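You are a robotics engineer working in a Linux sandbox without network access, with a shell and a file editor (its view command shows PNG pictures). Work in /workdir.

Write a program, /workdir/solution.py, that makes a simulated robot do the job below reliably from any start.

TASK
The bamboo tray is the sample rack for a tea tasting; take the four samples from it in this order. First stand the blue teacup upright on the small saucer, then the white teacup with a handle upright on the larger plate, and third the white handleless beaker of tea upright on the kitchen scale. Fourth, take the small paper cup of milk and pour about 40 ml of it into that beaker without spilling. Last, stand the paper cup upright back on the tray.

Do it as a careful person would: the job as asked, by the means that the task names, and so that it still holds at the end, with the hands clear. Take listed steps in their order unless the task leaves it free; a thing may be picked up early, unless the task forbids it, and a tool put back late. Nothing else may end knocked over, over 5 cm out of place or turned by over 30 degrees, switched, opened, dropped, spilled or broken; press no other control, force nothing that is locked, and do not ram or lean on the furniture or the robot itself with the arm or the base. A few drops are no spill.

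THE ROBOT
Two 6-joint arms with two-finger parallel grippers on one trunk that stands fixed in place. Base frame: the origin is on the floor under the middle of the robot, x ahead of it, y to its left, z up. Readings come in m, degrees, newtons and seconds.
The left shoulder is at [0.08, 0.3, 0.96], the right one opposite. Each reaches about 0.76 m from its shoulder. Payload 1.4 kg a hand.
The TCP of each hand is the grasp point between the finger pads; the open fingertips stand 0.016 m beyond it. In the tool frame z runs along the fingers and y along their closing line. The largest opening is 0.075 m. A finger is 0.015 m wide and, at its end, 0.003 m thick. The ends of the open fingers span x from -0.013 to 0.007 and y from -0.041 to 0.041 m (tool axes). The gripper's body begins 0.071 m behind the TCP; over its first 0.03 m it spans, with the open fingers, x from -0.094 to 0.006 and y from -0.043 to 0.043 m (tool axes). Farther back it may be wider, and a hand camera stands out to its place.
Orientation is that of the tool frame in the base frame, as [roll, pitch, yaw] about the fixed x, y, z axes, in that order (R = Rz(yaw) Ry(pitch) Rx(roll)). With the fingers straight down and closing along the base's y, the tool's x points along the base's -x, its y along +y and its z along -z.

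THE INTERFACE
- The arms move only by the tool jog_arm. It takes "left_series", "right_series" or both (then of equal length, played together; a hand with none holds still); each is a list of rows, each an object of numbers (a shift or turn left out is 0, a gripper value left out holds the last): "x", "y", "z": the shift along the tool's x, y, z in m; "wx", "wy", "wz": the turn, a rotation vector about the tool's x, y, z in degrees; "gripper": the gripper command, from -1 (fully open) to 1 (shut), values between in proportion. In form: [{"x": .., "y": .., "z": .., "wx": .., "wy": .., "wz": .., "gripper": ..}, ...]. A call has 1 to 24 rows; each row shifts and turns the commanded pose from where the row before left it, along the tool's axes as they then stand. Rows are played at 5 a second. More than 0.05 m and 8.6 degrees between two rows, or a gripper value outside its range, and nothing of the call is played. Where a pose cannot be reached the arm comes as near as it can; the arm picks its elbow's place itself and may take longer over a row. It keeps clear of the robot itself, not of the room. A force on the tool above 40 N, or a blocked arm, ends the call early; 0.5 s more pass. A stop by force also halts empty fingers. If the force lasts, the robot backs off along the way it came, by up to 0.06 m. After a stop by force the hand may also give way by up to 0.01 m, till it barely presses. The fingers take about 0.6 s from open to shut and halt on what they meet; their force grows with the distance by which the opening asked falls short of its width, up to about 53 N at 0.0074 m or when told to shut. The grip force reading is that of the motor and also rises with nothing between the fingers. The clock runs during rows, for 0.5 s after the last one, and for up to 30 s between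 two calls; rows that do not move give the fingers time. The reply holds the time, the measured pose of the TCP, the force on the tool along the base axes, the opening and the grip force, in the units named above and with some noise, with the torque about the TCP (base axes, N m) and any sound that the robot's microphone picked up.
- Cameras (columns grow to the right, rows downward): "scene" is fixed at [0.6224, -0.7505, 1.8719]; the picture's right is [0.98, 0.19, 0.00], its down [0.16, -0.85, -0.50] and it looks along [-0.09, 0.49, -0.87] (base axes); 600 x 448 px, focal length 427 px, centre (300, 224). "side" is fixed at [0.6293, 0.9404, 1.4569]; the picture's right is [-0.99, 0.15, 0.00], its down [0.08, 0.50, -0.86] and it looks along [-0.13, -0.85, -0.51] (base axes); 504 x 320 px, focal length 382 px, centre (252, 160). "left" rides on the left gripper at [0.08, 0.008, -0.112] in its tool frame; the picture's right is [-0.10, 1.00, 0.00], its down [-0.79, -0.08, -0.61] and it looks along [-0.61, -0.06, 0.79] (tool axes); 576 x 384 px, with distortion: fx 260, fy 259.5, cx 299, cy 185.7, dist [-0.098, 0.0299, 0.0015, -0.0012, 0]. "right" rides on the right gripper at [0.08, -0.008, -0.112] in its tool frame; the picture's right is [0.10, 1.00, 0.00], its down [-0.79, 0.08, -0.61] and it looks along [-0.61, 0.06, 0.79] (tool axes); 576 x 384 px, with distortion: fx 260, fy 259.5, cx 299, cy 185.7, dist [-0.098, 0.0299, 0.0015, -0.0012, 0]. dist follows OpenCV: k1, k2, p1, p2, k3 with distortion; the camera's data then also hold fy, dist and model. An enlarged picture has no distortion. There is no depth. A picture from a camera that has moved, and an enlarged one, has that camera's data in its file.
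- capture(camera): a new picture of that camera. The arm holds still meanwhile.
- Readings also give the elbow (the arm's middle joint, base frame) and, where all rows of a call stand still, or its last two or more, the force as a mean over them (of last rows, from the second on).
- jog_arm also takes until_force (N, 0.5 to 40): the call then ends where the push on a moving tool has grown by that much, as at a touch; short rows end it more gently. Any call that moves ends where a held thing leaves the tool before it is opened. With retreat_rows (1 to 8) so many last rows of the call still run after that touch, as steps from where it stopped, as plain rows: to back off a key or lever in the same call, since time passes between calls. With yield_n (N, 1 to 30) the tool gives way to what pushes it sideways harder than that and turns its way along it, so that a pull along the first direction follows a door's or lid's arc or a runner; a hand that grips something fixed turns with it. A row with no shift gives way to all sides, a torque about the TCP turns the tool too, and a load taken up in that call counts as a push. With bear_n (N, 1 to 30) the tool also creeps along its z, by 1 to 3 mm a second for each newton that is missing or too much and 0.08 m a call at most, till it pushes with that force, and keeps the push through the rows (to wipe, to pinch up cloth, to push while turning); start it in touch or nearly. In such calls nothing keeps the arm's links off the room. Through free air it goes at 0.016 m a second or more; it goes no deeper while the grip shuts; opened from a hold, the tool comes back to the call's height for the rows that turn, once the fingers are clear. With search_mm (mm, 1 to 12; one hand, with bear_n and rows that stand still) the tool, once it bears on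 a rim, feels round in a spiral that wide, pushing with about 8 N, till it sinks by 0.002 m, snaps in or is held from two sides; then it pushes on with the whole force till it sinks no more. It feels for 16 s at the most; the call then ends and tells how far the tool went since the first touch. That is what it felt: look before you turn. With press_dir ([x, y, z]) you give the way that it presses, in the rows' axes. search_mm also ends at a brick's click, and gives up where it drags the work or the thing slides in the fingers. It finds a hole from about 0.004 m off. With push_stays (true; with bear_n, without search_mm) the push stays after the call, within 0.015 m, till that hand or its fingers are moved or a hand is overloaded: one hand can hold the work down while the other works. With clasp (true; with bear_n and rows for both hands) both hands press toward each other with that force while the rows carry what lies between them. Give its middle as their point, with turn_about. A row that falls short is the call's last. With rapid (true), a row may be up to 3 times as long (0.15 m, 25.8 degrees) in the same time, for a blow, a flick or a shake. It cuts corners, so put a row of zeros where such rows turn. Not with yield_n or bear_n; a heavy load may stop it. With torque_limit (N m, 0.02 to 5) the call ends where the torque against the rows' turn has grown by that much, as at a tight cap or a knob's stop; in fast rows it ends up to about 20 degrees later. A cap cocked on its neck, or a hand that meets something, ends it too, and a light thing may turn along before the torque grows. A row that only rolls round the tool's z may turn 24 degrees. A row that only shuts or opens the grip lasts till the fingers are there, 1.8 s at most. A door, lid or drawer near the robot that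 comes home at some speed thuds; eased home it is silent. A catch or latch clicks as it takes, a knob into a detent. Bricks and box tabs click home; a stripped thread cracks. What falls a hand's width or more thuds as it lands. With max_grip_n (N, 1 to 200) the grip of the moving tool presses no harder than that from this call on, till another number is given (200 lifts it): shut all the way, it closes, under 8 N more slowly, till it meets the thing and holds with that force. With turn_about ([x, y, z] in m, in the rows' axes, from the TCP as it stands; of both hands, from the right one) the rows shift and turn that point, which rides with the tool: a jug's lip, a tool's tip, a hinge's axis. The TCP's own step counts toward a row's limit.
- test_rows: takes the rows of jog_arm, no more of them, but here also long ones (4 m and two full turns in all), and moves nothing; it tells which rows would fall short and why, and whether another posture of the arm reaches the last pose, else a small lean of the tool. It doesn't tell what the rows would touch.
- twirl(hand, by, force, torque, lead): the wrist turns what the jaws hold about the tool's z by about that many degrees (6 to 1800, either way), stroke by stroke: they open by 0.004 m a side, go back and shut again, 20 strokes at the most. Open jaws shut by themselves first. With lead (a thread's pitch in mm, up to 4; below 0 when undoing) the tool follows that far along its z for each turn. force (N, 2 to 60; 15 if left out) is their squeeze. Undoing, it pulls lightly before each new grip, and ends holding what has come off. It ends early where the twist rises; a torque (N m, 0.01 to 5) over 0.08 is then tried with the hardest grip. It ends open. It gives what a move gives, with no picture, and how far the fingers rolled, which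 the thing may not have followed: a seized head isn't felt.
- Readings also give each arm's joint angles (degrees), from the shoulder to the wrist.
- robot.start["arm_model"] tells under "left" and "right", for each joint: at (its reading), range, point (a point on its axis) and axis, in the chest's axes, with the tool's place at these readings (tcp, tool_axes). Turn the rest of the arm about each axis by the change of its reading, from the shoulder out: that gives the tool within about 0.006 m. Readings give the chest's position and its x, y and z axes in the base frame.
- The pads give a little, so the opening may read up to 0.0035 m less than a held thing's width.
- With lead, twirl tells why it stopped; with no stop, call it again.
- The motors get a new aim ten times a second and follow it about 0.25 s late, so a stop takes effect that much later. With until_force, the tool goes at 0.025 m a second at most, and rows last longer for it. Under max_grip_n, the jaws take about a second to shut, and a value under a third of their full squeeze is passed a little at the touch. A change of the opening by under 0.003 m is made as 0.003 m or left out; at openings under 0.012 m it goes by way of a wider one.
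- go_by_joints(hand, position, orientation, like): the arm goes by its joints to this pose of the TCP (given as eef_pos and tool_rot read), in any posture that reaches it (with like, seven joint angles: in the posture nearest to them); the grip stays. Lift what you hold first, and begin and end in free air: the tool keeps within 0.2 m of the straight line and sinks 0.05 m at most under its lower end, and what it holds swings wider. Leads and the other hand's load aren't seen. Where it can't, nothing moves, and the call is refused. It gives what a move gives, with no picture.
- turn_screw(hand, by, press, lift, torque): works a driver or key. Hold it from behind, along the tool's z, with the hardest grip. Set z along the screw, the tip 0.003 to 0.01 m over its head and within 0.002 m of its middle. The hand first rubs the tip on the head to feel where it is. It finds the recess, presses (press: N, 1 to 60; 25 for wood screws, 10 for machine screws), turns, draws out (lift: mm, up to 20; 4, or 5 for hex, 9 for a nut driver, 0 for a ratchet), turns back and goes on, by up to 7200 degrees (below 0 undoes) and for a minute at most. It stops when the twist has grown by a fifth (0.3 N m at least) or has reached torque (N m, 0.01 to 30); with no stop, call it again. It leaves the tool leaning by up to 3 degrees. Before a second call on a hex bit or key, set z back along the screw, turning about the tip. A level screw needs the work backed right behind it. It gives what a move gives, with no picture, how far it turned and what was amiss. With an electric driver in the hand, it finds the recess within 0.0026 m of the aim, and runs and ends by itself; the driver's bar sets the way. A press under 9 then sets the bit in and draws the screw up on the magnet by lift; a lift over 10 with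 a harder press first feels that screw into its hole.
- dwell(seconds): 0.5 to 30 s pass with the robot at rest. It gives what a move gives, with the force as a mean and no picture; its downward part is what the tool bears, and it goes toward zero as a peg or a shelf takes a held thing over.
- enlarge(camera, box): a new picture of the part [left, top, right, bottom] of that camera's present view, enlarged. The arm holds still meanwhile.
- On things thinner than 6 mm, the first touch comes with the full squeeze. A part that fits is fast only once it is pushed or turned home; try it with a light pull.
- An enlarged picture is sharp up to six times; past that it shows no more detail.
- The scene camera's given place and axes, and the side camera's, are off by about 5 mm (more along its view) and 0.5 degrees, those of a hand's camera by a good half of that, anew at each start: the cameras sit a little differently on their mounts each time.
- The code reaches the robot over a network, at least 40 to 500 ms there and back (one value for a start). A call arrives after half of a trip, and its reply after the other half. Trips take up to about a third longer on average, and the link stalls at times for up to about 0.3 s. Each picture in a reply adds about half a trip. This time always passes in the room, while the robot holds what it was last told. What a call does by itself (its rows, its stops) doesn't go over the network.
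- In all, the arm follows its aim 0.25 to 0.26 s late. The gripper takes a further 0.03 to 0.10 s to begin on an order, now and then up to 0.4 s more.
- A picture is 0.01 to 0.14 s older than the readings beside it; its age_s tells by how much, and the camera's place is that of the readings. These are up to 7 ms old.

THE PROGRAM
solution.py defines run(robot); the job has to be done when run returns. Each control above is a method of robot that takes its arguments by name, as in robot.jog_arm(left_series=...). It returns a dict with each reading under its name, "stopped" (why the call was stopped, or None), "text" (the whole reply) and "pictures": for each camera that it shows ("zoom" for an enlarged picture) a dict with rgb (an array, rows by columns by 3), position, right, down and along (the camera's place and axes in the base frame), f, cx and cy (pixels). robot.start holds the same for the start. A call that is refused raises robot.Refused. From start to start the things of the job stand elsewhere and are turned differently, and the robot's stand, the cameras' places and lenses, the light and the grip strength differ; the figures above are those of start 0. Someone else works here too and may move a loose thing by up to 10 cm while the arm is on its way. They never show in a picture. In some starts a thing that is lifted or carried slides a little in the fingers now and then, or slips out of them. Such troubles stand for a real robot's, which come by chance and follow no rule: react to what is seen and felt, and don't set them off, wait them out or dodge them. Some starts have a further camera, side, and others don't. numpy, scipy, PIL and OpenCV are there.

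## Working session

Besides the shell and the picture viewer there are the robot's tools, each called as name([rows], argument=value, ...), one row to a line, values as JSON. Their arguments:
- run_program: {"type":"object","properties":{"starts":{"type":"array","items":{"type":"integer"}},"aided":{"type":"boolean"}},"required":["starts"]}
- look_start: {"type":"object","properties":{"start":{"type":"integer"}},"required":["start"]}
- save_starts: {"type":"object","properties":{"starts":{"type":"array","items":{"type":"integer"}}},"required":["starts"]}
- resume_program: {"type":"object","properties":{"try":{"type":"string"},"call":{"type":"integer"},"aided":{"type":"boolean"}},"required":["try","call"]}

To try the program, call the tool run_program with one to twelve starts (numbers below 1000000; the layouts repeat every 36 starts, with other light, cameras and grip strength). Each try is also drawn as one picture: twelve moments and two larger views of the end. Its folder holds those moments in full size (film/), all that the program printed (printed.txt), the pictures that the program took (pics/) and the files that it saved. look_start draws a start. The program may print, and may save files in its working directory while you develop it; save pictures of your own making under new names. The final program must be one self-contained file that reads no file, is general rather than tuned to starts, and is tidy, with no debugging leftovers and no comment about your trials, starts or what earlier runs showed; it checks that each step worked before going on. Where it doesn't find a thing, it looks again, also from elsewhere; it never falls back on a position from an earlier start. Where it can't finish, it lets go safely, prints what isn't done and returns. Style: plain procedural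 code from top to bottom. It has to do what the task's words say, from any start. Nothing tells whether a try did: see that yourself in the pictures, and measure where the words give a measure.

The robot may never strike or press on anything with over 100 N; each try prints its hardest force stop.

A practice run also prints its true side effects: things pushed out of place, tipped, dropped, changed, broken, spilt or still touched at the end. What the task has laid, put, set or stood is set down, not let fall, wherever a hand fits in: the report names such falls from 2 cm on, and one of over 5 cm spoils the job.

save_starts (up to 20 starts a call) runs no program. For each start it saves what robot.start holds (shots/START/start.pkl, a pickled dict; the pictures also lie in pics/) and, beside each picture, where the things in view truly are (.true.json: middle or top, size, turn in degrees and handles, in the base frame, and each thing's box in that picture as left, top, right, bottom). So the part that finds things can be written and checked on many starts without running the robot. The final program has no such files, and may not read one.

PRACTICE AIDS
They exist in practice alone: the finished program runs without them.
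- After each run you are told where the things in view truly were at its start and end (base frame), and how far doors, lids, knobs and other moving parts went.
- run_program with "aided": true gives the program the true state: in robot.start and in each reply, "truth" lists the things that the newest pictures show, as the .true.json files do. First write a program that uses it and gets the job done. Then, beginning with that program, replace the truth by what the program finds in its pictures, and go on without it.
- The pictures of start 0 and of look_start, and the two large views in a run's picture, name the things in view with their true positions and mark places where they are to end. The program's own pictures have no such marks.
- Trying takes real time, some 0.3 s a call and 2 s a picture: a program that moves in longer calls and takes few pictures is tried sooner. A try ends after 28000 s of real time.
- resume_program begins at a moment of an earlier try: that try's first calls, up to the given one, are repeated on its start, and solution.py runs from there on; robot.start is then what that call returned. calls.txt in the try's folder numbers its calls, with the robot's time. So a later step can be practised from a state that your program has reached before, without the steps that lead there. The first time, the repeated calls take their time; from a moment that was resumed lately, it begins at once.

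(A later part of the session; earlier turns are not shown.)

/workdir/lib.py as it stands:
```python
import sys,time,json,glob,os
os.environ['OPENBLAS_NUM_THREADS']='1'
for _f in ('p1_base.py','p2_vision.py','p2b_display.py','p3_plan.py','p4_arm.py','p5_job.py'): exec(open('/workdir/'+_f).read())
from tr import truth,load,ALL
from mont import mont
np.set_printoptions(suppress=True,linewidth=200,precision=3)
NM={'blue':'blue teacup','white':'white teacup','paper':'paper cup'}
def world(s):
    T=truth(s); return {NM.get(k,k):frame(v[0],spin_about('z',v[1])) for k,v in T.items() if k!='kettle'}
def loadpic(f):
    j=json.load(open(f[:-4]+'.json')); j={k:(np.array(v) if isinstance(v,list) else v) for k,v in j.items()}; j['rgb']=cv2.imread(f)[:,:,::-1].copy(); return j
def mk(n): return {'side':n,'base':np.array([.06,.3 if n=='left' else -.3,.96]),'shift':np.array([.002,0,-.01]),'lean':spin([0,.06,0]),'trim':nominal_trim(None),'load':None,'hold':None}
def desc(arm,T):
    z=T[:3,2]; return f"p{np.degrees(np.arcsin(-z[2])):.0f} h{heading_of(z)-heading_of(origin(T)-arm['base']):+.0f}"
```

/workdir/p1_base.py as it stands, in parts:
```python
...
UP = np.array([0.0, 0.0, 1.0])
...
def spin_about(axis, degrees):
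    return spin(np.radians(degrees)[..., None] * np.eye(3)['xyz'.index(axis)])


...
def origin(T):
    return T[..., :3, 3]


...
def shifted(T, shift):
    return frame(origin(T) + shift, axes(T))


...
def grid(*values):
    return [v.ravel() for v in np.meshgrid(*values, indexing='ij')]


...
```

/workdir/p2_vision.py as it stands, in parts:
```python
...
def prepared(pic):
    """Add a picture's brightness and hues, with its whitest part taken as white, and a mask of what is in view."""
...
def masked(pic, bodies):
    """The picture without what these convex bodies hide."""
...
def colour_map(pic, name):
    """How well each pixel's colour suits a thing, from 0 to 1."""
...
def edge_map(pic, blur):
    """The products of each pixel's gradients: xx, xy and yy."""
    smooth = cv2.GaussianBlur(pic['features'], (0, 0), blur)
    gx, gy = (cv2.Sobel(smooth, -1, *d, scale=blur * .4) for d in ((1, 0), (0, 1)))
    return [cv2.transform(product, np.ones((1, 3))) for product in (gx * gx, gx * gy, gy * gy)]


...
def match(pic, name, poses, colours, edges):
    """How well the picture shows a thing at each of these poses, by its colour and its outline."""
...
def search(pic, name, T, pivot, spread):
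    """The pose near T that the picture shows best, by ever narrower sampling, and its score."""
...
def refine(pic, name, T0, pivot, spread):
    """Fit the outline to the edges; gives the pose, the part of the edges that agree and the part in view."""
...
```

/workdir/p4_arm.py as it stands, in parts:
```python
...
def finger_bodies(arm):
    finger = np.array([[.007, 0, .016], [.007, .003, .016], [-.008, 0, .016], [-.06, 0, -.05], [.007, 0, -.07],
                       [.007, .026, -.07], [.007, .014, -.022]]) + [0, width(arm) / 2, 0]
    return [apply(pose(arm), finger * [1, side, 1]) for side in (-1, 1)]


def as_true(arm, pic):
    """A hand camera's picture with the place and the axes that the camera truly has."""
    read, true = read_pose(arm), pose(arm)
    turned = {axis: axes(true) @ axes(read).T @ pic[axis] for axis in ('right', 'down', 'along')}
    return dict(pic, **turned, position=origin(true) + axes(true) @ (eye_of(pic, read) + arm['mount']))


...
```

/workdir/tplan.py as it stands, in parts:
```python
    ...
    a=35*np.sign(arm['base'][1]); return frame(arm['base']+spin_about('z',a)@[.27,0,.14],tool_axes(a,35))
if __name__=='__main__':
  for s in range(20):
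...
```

View /workdir/v/a.png

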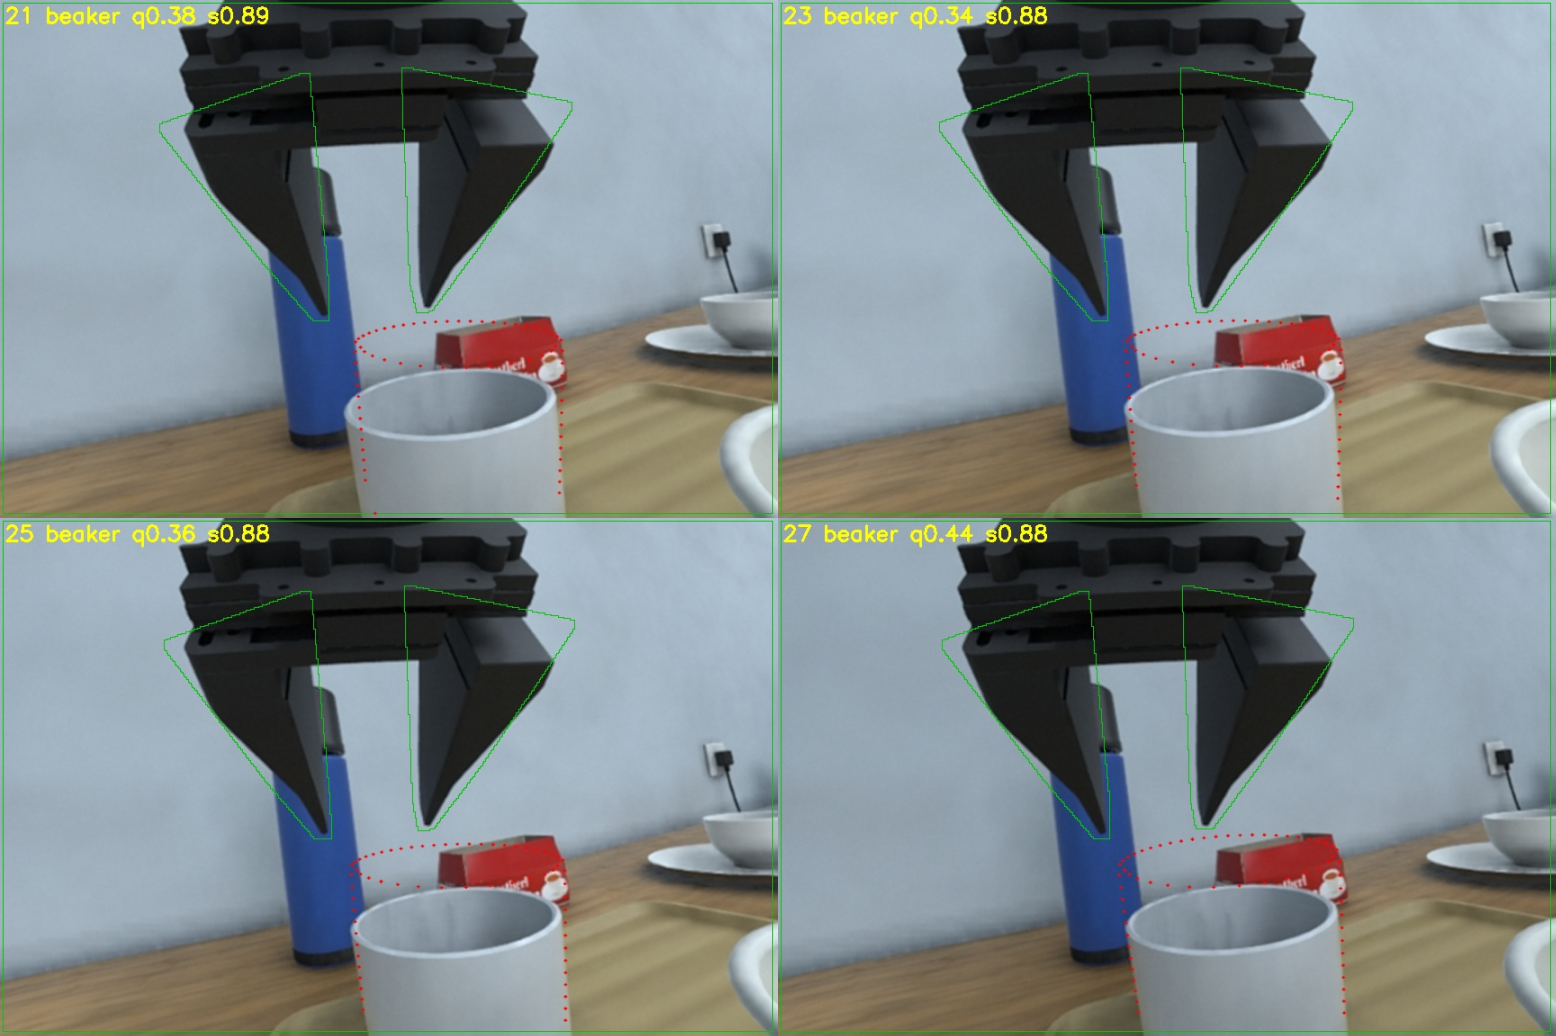

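View /workdir/runs/011_start13/film.png

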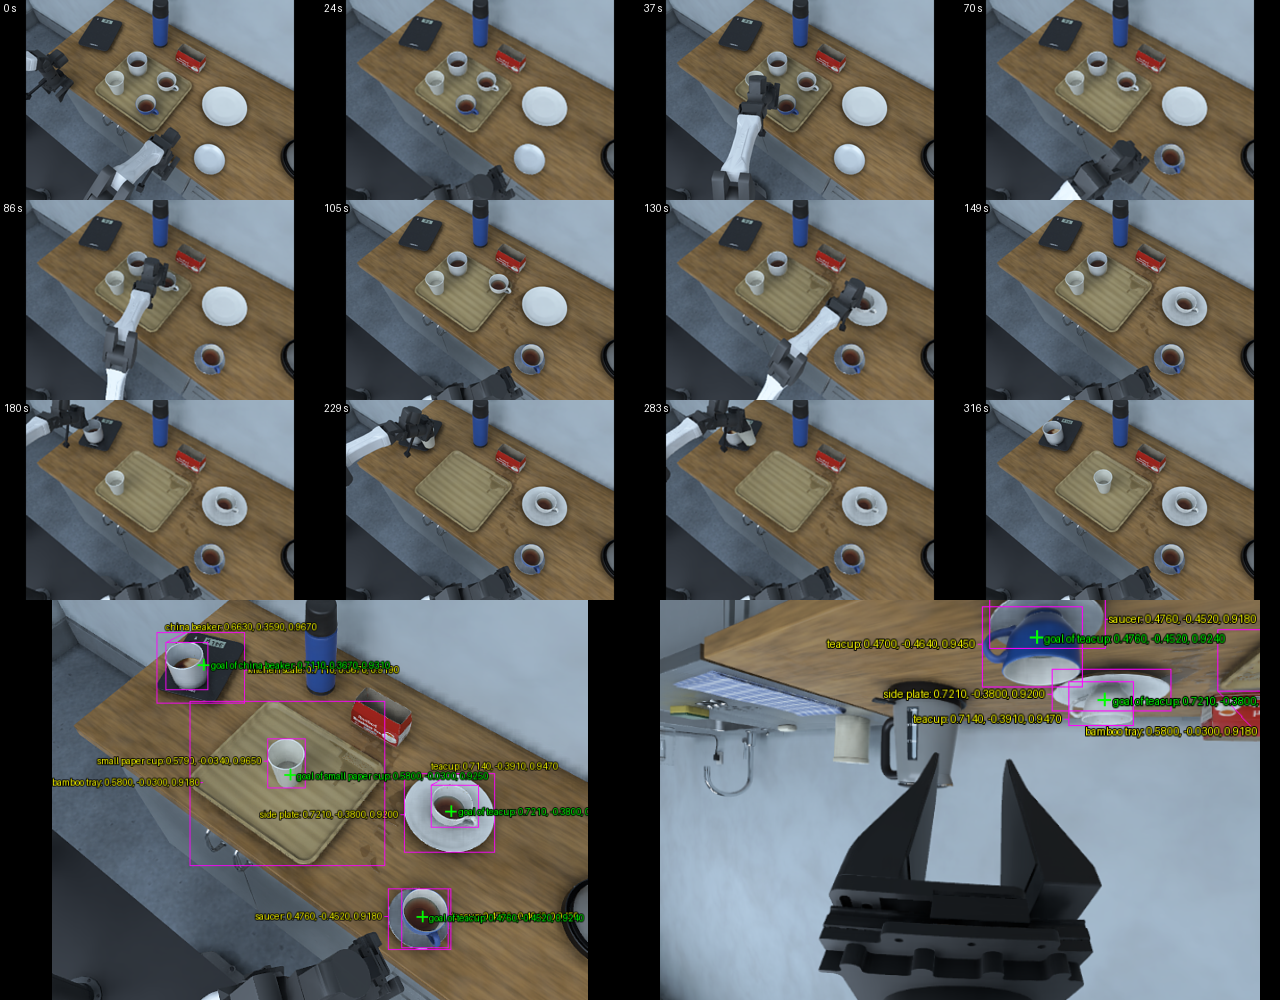

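```bash
cd /workdir && sed -n 66,76p runs/011_start13/calls.txt; for s in 0 1 2 4 5 8 12; do echo "== $s"; grep -E "!!|Interr|MOVED|LOOK A|REJ|False|None q|lost \['" runs/011_start$s/printed.txt | grep -v "tea bag" | cut -c1-130 | head -8; done; echo; grep -E "shut|hold" runs/011_start8/printed.txt | cut -c1-170; grep -h -A1 -E "sight ov[0-9]+ (blue|beaker)" runs/011_*/printed.txt | grep -A1 -E "^\[(2[0-2]|9[0-9]|10[0-9]|11[0-9]) " | grep shift | cut -c1-80
```

```text
66 88.5 s jog_arm
67 90.7 s jog_arm
68 91.5 s jog_arm
69 91.6 s capture
70 92.6 s jog_arm
71 95.4 s jog_arm
72 96.3 s jog_arm
73 97.6 s jog_arm
74 99.2 s jog_arm
75 102.3 s jog_arm
76 104.8 s jog_arm
== 0
[79 110s]   sight ov13 white teacup d [1 1 1] tilt [ 1.5 -0.5] q0.54 s0.73 REJECTED
[164 226s]   sight ov24 beaker d [ 7  1 -4] tilt [ 0.3 -0.6] q0.81 s0.44 REJECTED
== 1
[98 142s]   sight ov15 beaker d [-15  12   1] tilt [1.5 1.9] q0.46 s0.84 REJECTED
Interrupted: the beaker is not in front of the hand.
[108 160s]   sight ov17 beaker d [-17  12   0] tilt [0.9 3.4] q0.39 s0.84 REJECTED
Interrupted: the beaker is not in front of the hand.
[188 266s]   sight ov28 beaker d [11 -2 -1] tilt [-0.1  0.2] q0.91 s0.44 REJECTED
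== 2
[98 142s]   sight ov15 beaker d [-2 12  3] tilt [1.4 2.2] q0.39 s0.88 REJECTED
Interrupted: the beaker is not in front of the hand.
[107 160s]   sight ov17 beaker d [-3 14  3] tilt [-2.  3.] q0.47 s0.88 REJECTED
Interrupted: the beaker is not in front of the hand.
[116 177s]   sight ov19 beaker d [-3 12  6] tilt [-1.5  1.2] q0.41 s0.88 REJECTED
Interrupted: the beaker is not in front of the hand.
[125 194s]   sight ov21 beaker d [5 7 3] tilt [1.6 0.1] q0.38 s0.89 REJECTED
Interrupted: the beaker is not in front of the hand.
== 4
[26 44s]   sight ov4 blue teacup d [-2  0  3] tilt [0.1 0.3] q0.53 s0.95 REJECTED
Interrupted: the blue teacup is not under the fingers.
[117 168s]   sight ov19 beaker d [ 2  3 -4] tilt [-0.1  4.5] q0.52 s0.88 REJECTED
Interrupted: the beaker is not in front of the hand.
[126 186s]   sight ov21 beaker d [ 3  4 -6] tilt [0.1 3.5] q0.53 s0.88 REJECTED
Interrupted: the beaker is not in front of the hand.
[203 292s]   sight ov32 beaker d [ 7 -4 -7] tilt [0.3 0.3] q0.79 s0.47 REJECTED
== 5
[101 132s] survey ov14 lost ['white teacup'] beake[13  5] paper[12  4] plate[13  9] sauce[16 15] tray[13  6] scale[14  5] blue [13
[102 132s] survey ov15 lost ['white teacup'] beake[13  5] paper[12  4] plate[13  9] sauce[16 15] tray[13  6] scale[14  5] blue [13
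[142 184s] survey ov21 lost ['white teacup'] paper[12  4] plate[13  9] sauce[16 15] tray[13  6] scale[14  5] blue [13  6] white[4 
[143 184s] survey ov22 lost ['white teacup'] paper[12  4] plate[13  9] sauce[16 15] tray[13  6] scale[14  5] blue [13  6] white[4 
[178 228s]   sight ov28 beaker d [ 3 -1 -2] tilt [-0.   0.2] q0.82 s0.47 REJECTED
[236 294s]   sight ov30 beaker d [ 4 -1 -3] tilt [-0.   0.2] q0.76 s0.47 REJECTED
[283 355s] survey ov32 lost ['white teacup'] plate[13  9] sauce[16 15] tray[13  6] scale[14  5] blue [13  6] white[4 8] beake[13  
[288 366s]   stays white teacup False q0.59 s0.64
== 8
[167 210s]   sight ov24 beaker d [ 1 -2 -5] tilt [0.4 0.1] q0.94 s0.45 REJECTED
[193 242s]   sight ov26 beaker d [ 1 -1 -6] tilt [0.5 0.1] q0.94 s0.45 REJECTED
[219 274s]   sight ov28 beaker d [ 2  0 -7] tilt [ 0.8 -0.2] q0.94 s0.49 REJECTED
[246 309s]   sight ov30 beaker d [ 0 -2 -6] tilt [0.3 0.5] q0.94 s0.49 REJECTED
[278 349s]   sight ov32 beaker d [-1 -2 -6] tilt [-0.1  0.1] q0.86 s0.51 REJECTED
[307 387s]   sight ov34 beaker d [-1 -1 -6] tilt [0.3 0.4] q0.95 s0.51 REJECTED
[336 425s]   sight ov36 beaker d [-1  0 -9] tilt [0.5 0. ] q0.89 s0.51 REJECTED
== 12
[164 236s]   sight ov24 beaker d [ 1  3 -2] tilt [-0.1  0.2] q0.94 s0.44 REJECTED

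[33 49s]  shut r room 56 p[417  71 970] pitch 47 lag[ 1 -1 -4] r[-0.6 -0.1 -0.1] w6.1
[36 51s]  hold r room 57 p[ 416   74 1004] pitch 46 lag[ -6  -6 -21] r[-2.2  2.6 -0.1] w6.1 cup[441  52 949] tilt 6.8 true[451  46 942] 6
[43 59s]  hold r room 41 p[ 370 -178  993] pitch 41 lag[-11   0 -15] r[-0.5  3.2  0.2] w6.1 cup[ 389 -211  941] tilt 0.4 true[ 392 -211  936] 6
[71 94s]  shut r room 34 p[578  75 974] pitch 33 lag[ 4 -5  8] r[-0.4 -1.6 -1.1] w7.0
[75 98s]  hold r room 25 p[574  78 998] pitch 34 lag[ -5  -4 -14] r[-1.6  2.6 -0.2] w6.7 cup[592  53 938] tilt 7.6 true[595  46 928] 8
[80 105s]  hold r room 21 p[ 696 -206  998] pitch 33 lag[ -9   3 -17] r[0.3 3.5 0. ] w5.8 cup[ 711 -243  940] tilt 3.1 true[ 707 -243  934] 7
[114 146s]  shut l room 47 p[607 257 985] pitch 46 lag[ 0  0 -8] r[-0.2  0.9  0.1] w6.4
[119 150s]  hold l room 42 p[ 607  257 1009] pitch 46 lag[ -8   6 -17] r[1.4 3.3 0.2] w6.4 cup[597 219 940] tilt 3.1 true[600 212 936] 2
[127 161s]  hold l room 58 p[ 406  575 1014] pitch 46 lag[ -9  -5 -24] r[-2.1  4.5 -0.3] w6.1 cup[429 541 946] tilt 0.5 true[438 527 944] 1
[150 191s]  shut l room 58 p[ 439  184 1001] pitch 45 lag[1 3 3] r[ 1.  -0.9  0.7] w6.7
[153 193s]  hold l room 51 p[ 437  180 1034] pitch 46 lag[-1  3 -8] r[0.9 1.2 0.3] w6.4 cup[442 205 948] tilt 5.7 true[446 207 945] 5
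[166 210s]  hold l room 54 p[ 498  455 1080] pitch 36 lag[ -2   1 -14] r[-0.4  2.3  0.1] w4.5 cup[522 447 994] tilt 38.0 true[503 464 973] 36
[192 242s]  hold l room 47 p[ 494  448 1081] pitch 39 lag[ -3  -2 -16] r[-0.6  2.3 -0. ] w4.5 cup[515 439 992] tilt 35.0 true[499 456 974] 35
[218 274s]  hold l room 43 p[ 504  459 1083] pitch 41 lag[ -2   0 -16] r[-0.6  2.2  0.2] w4.2 cup[527 452 993] tilt 35.8 true[508 466 974] 36
[245 309s]  hold l room 36 p[ 496  452 1082] pitch 43 lag[ -2   0 -14] r[-0.2  2.1 -0.1] w3.8 cup[518 441 993] tilt 36.0 true[502 459 975] 36
[277 349s]  hold l room 32 p[ 494  454 1080] pitch 45 lag[ -2   0 -13] r[-0.4  2.1  0. ] w3.8 cup[513 439 989] tilt 35.9 true[499 458 971] 36
[306 387s]  hold l room 31 p[ 494  453 1084] pitch 45 lag[ -2   0 -12] r[-0.1  1.8 -0.2] w3.2 cup[520 441 991] tilt 36.9 true[503 458 974] 37
[335 425s]  hold l room 20 p[ 483  449 1086] pitch 47 lag[-1  0 -7] r[0.3 1.1 0.1] w3.2 cup[504 432 992] tilt 36.4 true[495 452 975] 38
[362 461s]  hold l room 13 p[ 482  106 1037] pitch 65 lag[-4  1  2] r[ 0.  -0.3  0.2] w2.6 cup[502 131 939] tilt 2.2 true[507 127 936] 3
[21 38s]   shift [ -5   9 -12] lean [ 0.9  4.6 -0.9]
[97 138s]   shift [-2 19 -8] lean [-0.2  3.5  0.2]
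[102 144s]   shift [-3 20 -9] lean [ 0.1  2.5 -0.1]
[21 40s]   shift [ 11 -15   2] lean [ 1.   2.1 -1. ]
[98 142s]   shift [  2   0 -10] lean [0. 3. 0.]
[108 160s]   shift [  2   0 -10] lean [0. 3. 0.]
[118 177s]   shift [ 12 -10   3] lean [ 0.   0.3 -0. ]
[21 39s]   shift [-12   2   0] lean [ 0.3  1.2 -0.3]
[95 144s]   shift [-10  -1   0] lean [ 1.7  1.8 -1.7]
[100 150s]   shift [-12   0  -1] lean [ 1.9  1.5 -1.8]
[21 37s]   shift [-7 10  9] lean [ 0.7  0.2 -0.7]
[117 158s]   shift [-4  0  6] lean [ 0.4  0.4 -0.6]
[21 38s]   shift [ -5 -14   5] lean [ 1.4  0.3 -1.4]
[98 142s]   shift [  2   0 -10] lean [0. 3. 0.]
[107 160s]   shift [  2   0 -10] lean [0. 3. 0.]
[116 177s]   shift [  2   0 -10] lean [0. 3. 0.]
[21 40s]   shift [-9 -3 -4] lean [-1.   4.5  1. ]
[117 168s]   shift [  2   0 -10] lean [0. 3. 0.]
[21 36s]   shift [14  1 -4] lean [ 1.4  3.5 -1.4]
[108 143s]   shift [11  6  0] lean [-0.   0.5  0. ]
[115 150s]   shift [11  7  0] lean [-0.1  0.5  0.2]
[21 37s]   shift [-7  2  0] lean [ 0.1  2.7 -0.1]
[101 133s]   shift [-7  9 -2] lean [ 2.4  0.9 -2.4]
[107 139s]   shift [-7 11 -2] lean [ 2.3  0.9 -2.3]
```

```bash
cd /workdir && cp solution.py old/sol_011.py && cat p1_base.py > solution.py && cat >> solution.py <<'E'
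def show(r):
    t=[x for x in r.get('truth',[]) if x['name']=='teacup'][-1]
    print(round(r['t'],1),np.round(r['right_eef_pos'],3),r['right_width'],r['right_gripper_force'],r['right_contact_force'],t['centre'],t['foot_top_z'],t['tilt'],t['yaw'],r['stopped'],r.get('heard'))
def run(robot):
    r=robot.start; show(r)
    for k in range(14):
        R=Rotation.from_euler('xyz',r['right_tool_rot'],degrees=True).as_matrix()
        d=R.T@[.003,-.007,0]
        r=robot.jog_arm(right_series=[dict(x=d[0]/2,y=d[1]/2,z=d[2]/2)]*2); show(r)
        if r['stopped']: print(r['text']); break
    robot.capture(camera='right'); show(robot.dwell(seconds=1)); robot.enlarge(camera='scene',box=[300,150,450,262])
E
```

```text
(no output)
```

resume_program(try="011_start13", call=70, aided=true)

```text
start 13: the program ran to its end; ended at 100 s after 9 calls; force stops 0; side effects: teacup tipped; spilled 38 ml or g; something was spilt; picture: runs/012_start13/film.png
truly, at the start (base frame, m): teacup middle [0.5, -0.122, 0.947], turned -90.0 degrees; saucer middle [0.476, -0.452, 0.918], turned -37.0 degrees; teacup middle [0.65, -0.122, 0.947], turned -90.0 degrees; side plate middle [0.721, -0.38, 0.92], turned 30.0 degrees; china beaker middle [0.65, 0.06, 0.955], turned 90.0 degrees; kitchen scale middle [0.711, 0.367, 0.919], turned 109.0 degrees; small paper cup middle [0.5, 0.06, 0.965], turned 90.0 degrees; bamboo tray middle [0.58, -0.03, 0.918], turned 90.0 degrees; left crockery cupboard door middle [0.427, 0.254, 0.51], turned to 0.0 degrees (shut 0.0, open 108.0); right crockery cupboard door middle [0.427, -0.194, 0.51], turned to 0.0 degrees (shut 0.0, open 108.0)
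truly, at the end (base frame, m): teacup middle [0.47, -0.464, 0.945], turned -124.0 degrees; saucer middle [0.476, -0.452, 0.918], turned -37.0 degrees; teacup middle [0.681, -0.126, 0.945], turned -114.0 degrees; side plate middle [0.721, -0.38, 0.92], turned 30.0 degrees; china beaker middle [0.65, 0.06, 0.955], turned 90.0 degrees; kitchen scale middle [0.711, 0.367, 0.919], turned 109.0 degrees; small paper cup middle [0.5, 0.06, 0.965], turned 90.0 degrees; bamboo tray middle [0.58, -0.03, 0.918], turned 90.0 degrees; tea box middle [0.838, -0.12, 0.949], turned -90.0 degrees; vacuum flask middle [0.858, 0.08, 1.036], turned -90.0 degrees; flask cup middle [0.858, 0.08, 1.142], turned -90.0 degrees
truly, parts that move: left crockery cupboard door turns from 0 (shut) to 108 (open) degrees: 0 at the start, 0 to 0 on the way, 0 at the end; right crockery cupboard door turns from 0 (shut) to 108 (open) degrees: 0 at the start, 0 to 0 on the way, 0 at the end; top supply unit drawer slides from 0 (shut) to 475 (open) mm: 0 at the start, 0 to 0 on the way, 0 at the end; kettle lid turns from 0 (shut) to 82 (open) degrees: -0 at the start, -0 to -0 on the way, -0 at the end
92.6 [ 0.639 -0.076  1.002] 0.0064 59.8 [-0.6, -0.3, -3.8] [0.648, -0.12, 0.978] [0.939, 1.016] 7 -88.0 None None
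93.6 [ 0.64  -0.078  1.005] 0.0064 59.8 [-10.5, -2.7, -7.8] [0.648, -0.119, 0.98] [0.941, 1.019] 8 -88.0 None None
94.5 [ 0.643 -0.086  1.005] 0.0064 59.7 [-6.7, -0.8, -5.2] [0.651, -0.127, 0.98] [0.941, 1.019] 8 -88.0 None None
95.5 [ 0.646 -0.093  1.008] 0.0064 59.9 [2.8, 1.3, -1.5] [0.654, -0.134, 0.983] [0.944, 1.022] 8 -88.0 None None
96.5 [ 0.649 -0.1    1.01 ] 0.0064 60.3 [-1.4, 0.4, -2.7] [0.657, -0.142, 0.985] [0.946, 1.024] 8 -88.0 None None
97.4 [ 0.652 -0.106  1.012] 0.011 0.7 [-5.1, -1.9, -2.2] [0.659, -0.134, 0.967] [0.911, 1.024] 30 -87.0 None None
98.5 [ 0.655 -0.106  1.02 ] 0.0 44.3 [-0.4, 0.0, -0.5] [0.681, -0.126, 0.945] [0.871, 1.019] 58 -114.0 stopped in row 1 (right hand): the held thing left the tool; the commanded pose is now the measured one None
t: 98.5
left_eef_pos: [0.2915, 0.435, 1.1095]
left_tool_rot: [-179.8, 57.8, -149.9]
left_contact_force: [-1.0, -0.2, 0.4]
left_torque: [-0.01, -0.01, 0.02]
left_width: 0.04
left_gripper_force: 0.1
left_joint angles: [-30.6, -37.6, 0.0, 116.6, 43.2, 89.4, -0.3]
left_elbow: [-0.0612, 0.2281, 1.1689]
right_eef_pos: [0.6551, -0.1061, 1.0198]
right_tool_rot: [174.0, 56.9, -166.5]
right_contact_force: [-0.4, 0.0, -0.5]
right_torque: [-0.01, 0.05, -0.02]
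right_width: 0.0
right_gripper_force: 44.3
right_joint angles: [17.1, 42.4, 0.0, 54.0, 26.5, 87.1, 2.0]
right_elbow: [0.2491, -0.242, 1.1549]
right joints allow a turn about the tool's z of: [110.0, -120.0]
chest position: [-0.0001, 0.0001, 0.9602]
chest axes: [[1.0, 0.0, 0.0], [0.0, 1.0, 0.0], [0.0, 0.0, 1.0]]
stopped in row 1 (right hand): the held thing left the tool; the commanded pose is now the measured one
100.2 [ 0.655 -0.106  1.02 ] 0.0 44.5 [-0.6, 0.1, -0.2] [0.681, -0.126, 0.945] [0.871, 1.019] 58 -114.0 None None
```

```bash
cd /workdir
cat > s1.py <<'E'
from lib import *
def handpic(f,shift,lean,mount=np.zeros(3),w=.04):
    pic=loadpic(f); side='left' if 'left' in f else 'right'; sg=1 if side=='left' else -1
    C=np.column_stack([pic['right'],pic['down'],pic['along']]); M=np.array([[-.1*sg,1,0],[-.79,-.08*sg,-.61],[-.61,-.06*sg,.79]]).T
    R=Rotation.from_matrix(C@M.T).as_matrix(); p=pic['position']-R@[.08,.008*sg,-.112]
    arm=mk(side); arm.update(shift=np.array(shift),lean=spin_about('y',lean),mount=mount,reading={side+'_eef_pos':p,side+'_tool_rot':Rotation.from_matrix(R).as_euler('xyz',degrees=True),side+'_width':w})
    return masked(prepared(as_true(arm,pic)),finger_bodies(arm)),arm
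if __name__=='__main__':
  for s,n,err in((2,98,[0,-.012]),(2,107,[0,-.012]),(1,98,[.012,-.004]),(4,117,[-.006,0])):
    f=sorted(glob.glob(f'runs/011_start{s}/pics/*_left.png'),key=lambda f:abs(int(os.path.basename(f)[:3])-n-1))[0]
    pic,arm=handpic(f,[.002,0,-.01],3.); T=shifted(world(s)['beaker'],np.append(err,0)); pv=shifted(T,.03*UP)
    x,y,z=grid(*[np.arange(-.04,.041,.003)]*3); poses=shifted(T,np.column_stack([x,y,z]))
    print(s,f)
    for blur in(4,2):
        sc=match(pic,'beaker',poses,colour_map(pic,'beaker'),edge_map(pic,blur))
        for k in range(3):
            i=sc.argmax(); F,m=search(pic,'beaker',poses[i],shifted(poses[i],.03*UP),np.array([.004]*3+[.035,.035,0])); F,q,seen=refine(pic,'beaker',F,pv,np.array([.005]*3+[.017,.017,0]))
            print(' ',blur,(origin(poses[i])-origin(T))*1000,round(sc[i],2),round(m,2),((origin(F)-origin(T))*1000).round(),round(q,2),round(seen,2)); sc[np.linalg.norm(origin(poses)-origin(poses[i]),axis=1)<.015]=0
E
python3 s1.py
```

```text
2 runs/011_start2/pics/118_left.png
  4 [5. 8. 5.] 1.06 0.89 [-1. 12.  5.] 0.38 0.88
  4 [ 29. -16. -34.] 0.97 0.91 [ 22. -17. -33.] 0.52 0.88
  4 [ 38. -28. -40.] 0.96 0.9 [ 35. -26. -39.] 0.42 0.88
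  2 [2. 8. 5.] 0.94 0.9 [-2. 12.  5.] 0.34 0.88
  2 [ 38. -28. -40.] 0.93 0.91 [ 32. -28. -38.] 0.41 0.88
  2 [ 29. -16. -34.] 0.92 0.91 [ 23. -17. -33.] 0.5 0.88
2 runs/011_start2/pics/118_left.png
  4 [5. 8. 5.] 1.06 0.89 [-2. 12.  5.] 0.34 0.88
  4 [ 29. -16. -34.] 0.97 0.91 [ 23. -15. -33.] 0.41 0.88
  4 [ 38. -28. -40.] 0.96 0.91 [ 37. -27. -39.] 0.36 0.88
  2 [2. 8. 5.] 0.94 0.89 [-4. 13.  4.] 0.38 0.88
  2 [ 38. -28. -40.] 0.93 0.9 [ 36. -27. -39.] 0.41 0.88
  2 [ 29. -16. -34.] 0.92 0.91 [ 21. -14. -32.] 0.39 0.88
1 runs/011_start1/pics/119_left.png
  4 [-10.   5.  -1.] 1.01 0.91 [-16.   9.  -0.] 0.46 0.84
  4 [ 26. -40. -31.] 1.01 0.95 [ 23. -38. -29.] 0.53 0.88
  4 [ 17. -28. -25.] 0.98 0.95 [ 15. -29. -26.] 0.56 0.86
  2 [ 20. -34. -28.] 0.98 0.96 [ 20. -34. -27.] 0.52 0.86
  2 [ 11. -22. -22.] 0.92 0.94 [ 11. -24. -24.] 0.55 0.85
  2 [ 20. -34. -10.] 0.92 0.88 [ 20. -36. -12.] 0.34 0.92
4 runs/011_start4/pics/139_left.png
  4 [ 8.  2. -1.] 1.1 0.95 [-1.  5. -3.] 0.47 0.88
  4 [ 11.  -1. -25.] 1.02 0.99 [ -1.   5. -22.] 0.88 0.81
  4 [ 35. -34. -40.] 1.01 0.94 [ 33. -35. -40.] 0.5 0.88
  2 [ 35. -34. -40.] 0.96 0.94 [ 31. -33. -39.] 0.5 0.88
  2 [ 2.  5. -4.] 0.96 0.96 [ 0.  4. -2.] 0.45 0.88
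  2 [ 32.  -7. -34.] 0.95 0.95 [ 25.  -5. -32.] 0.58 0.88
```

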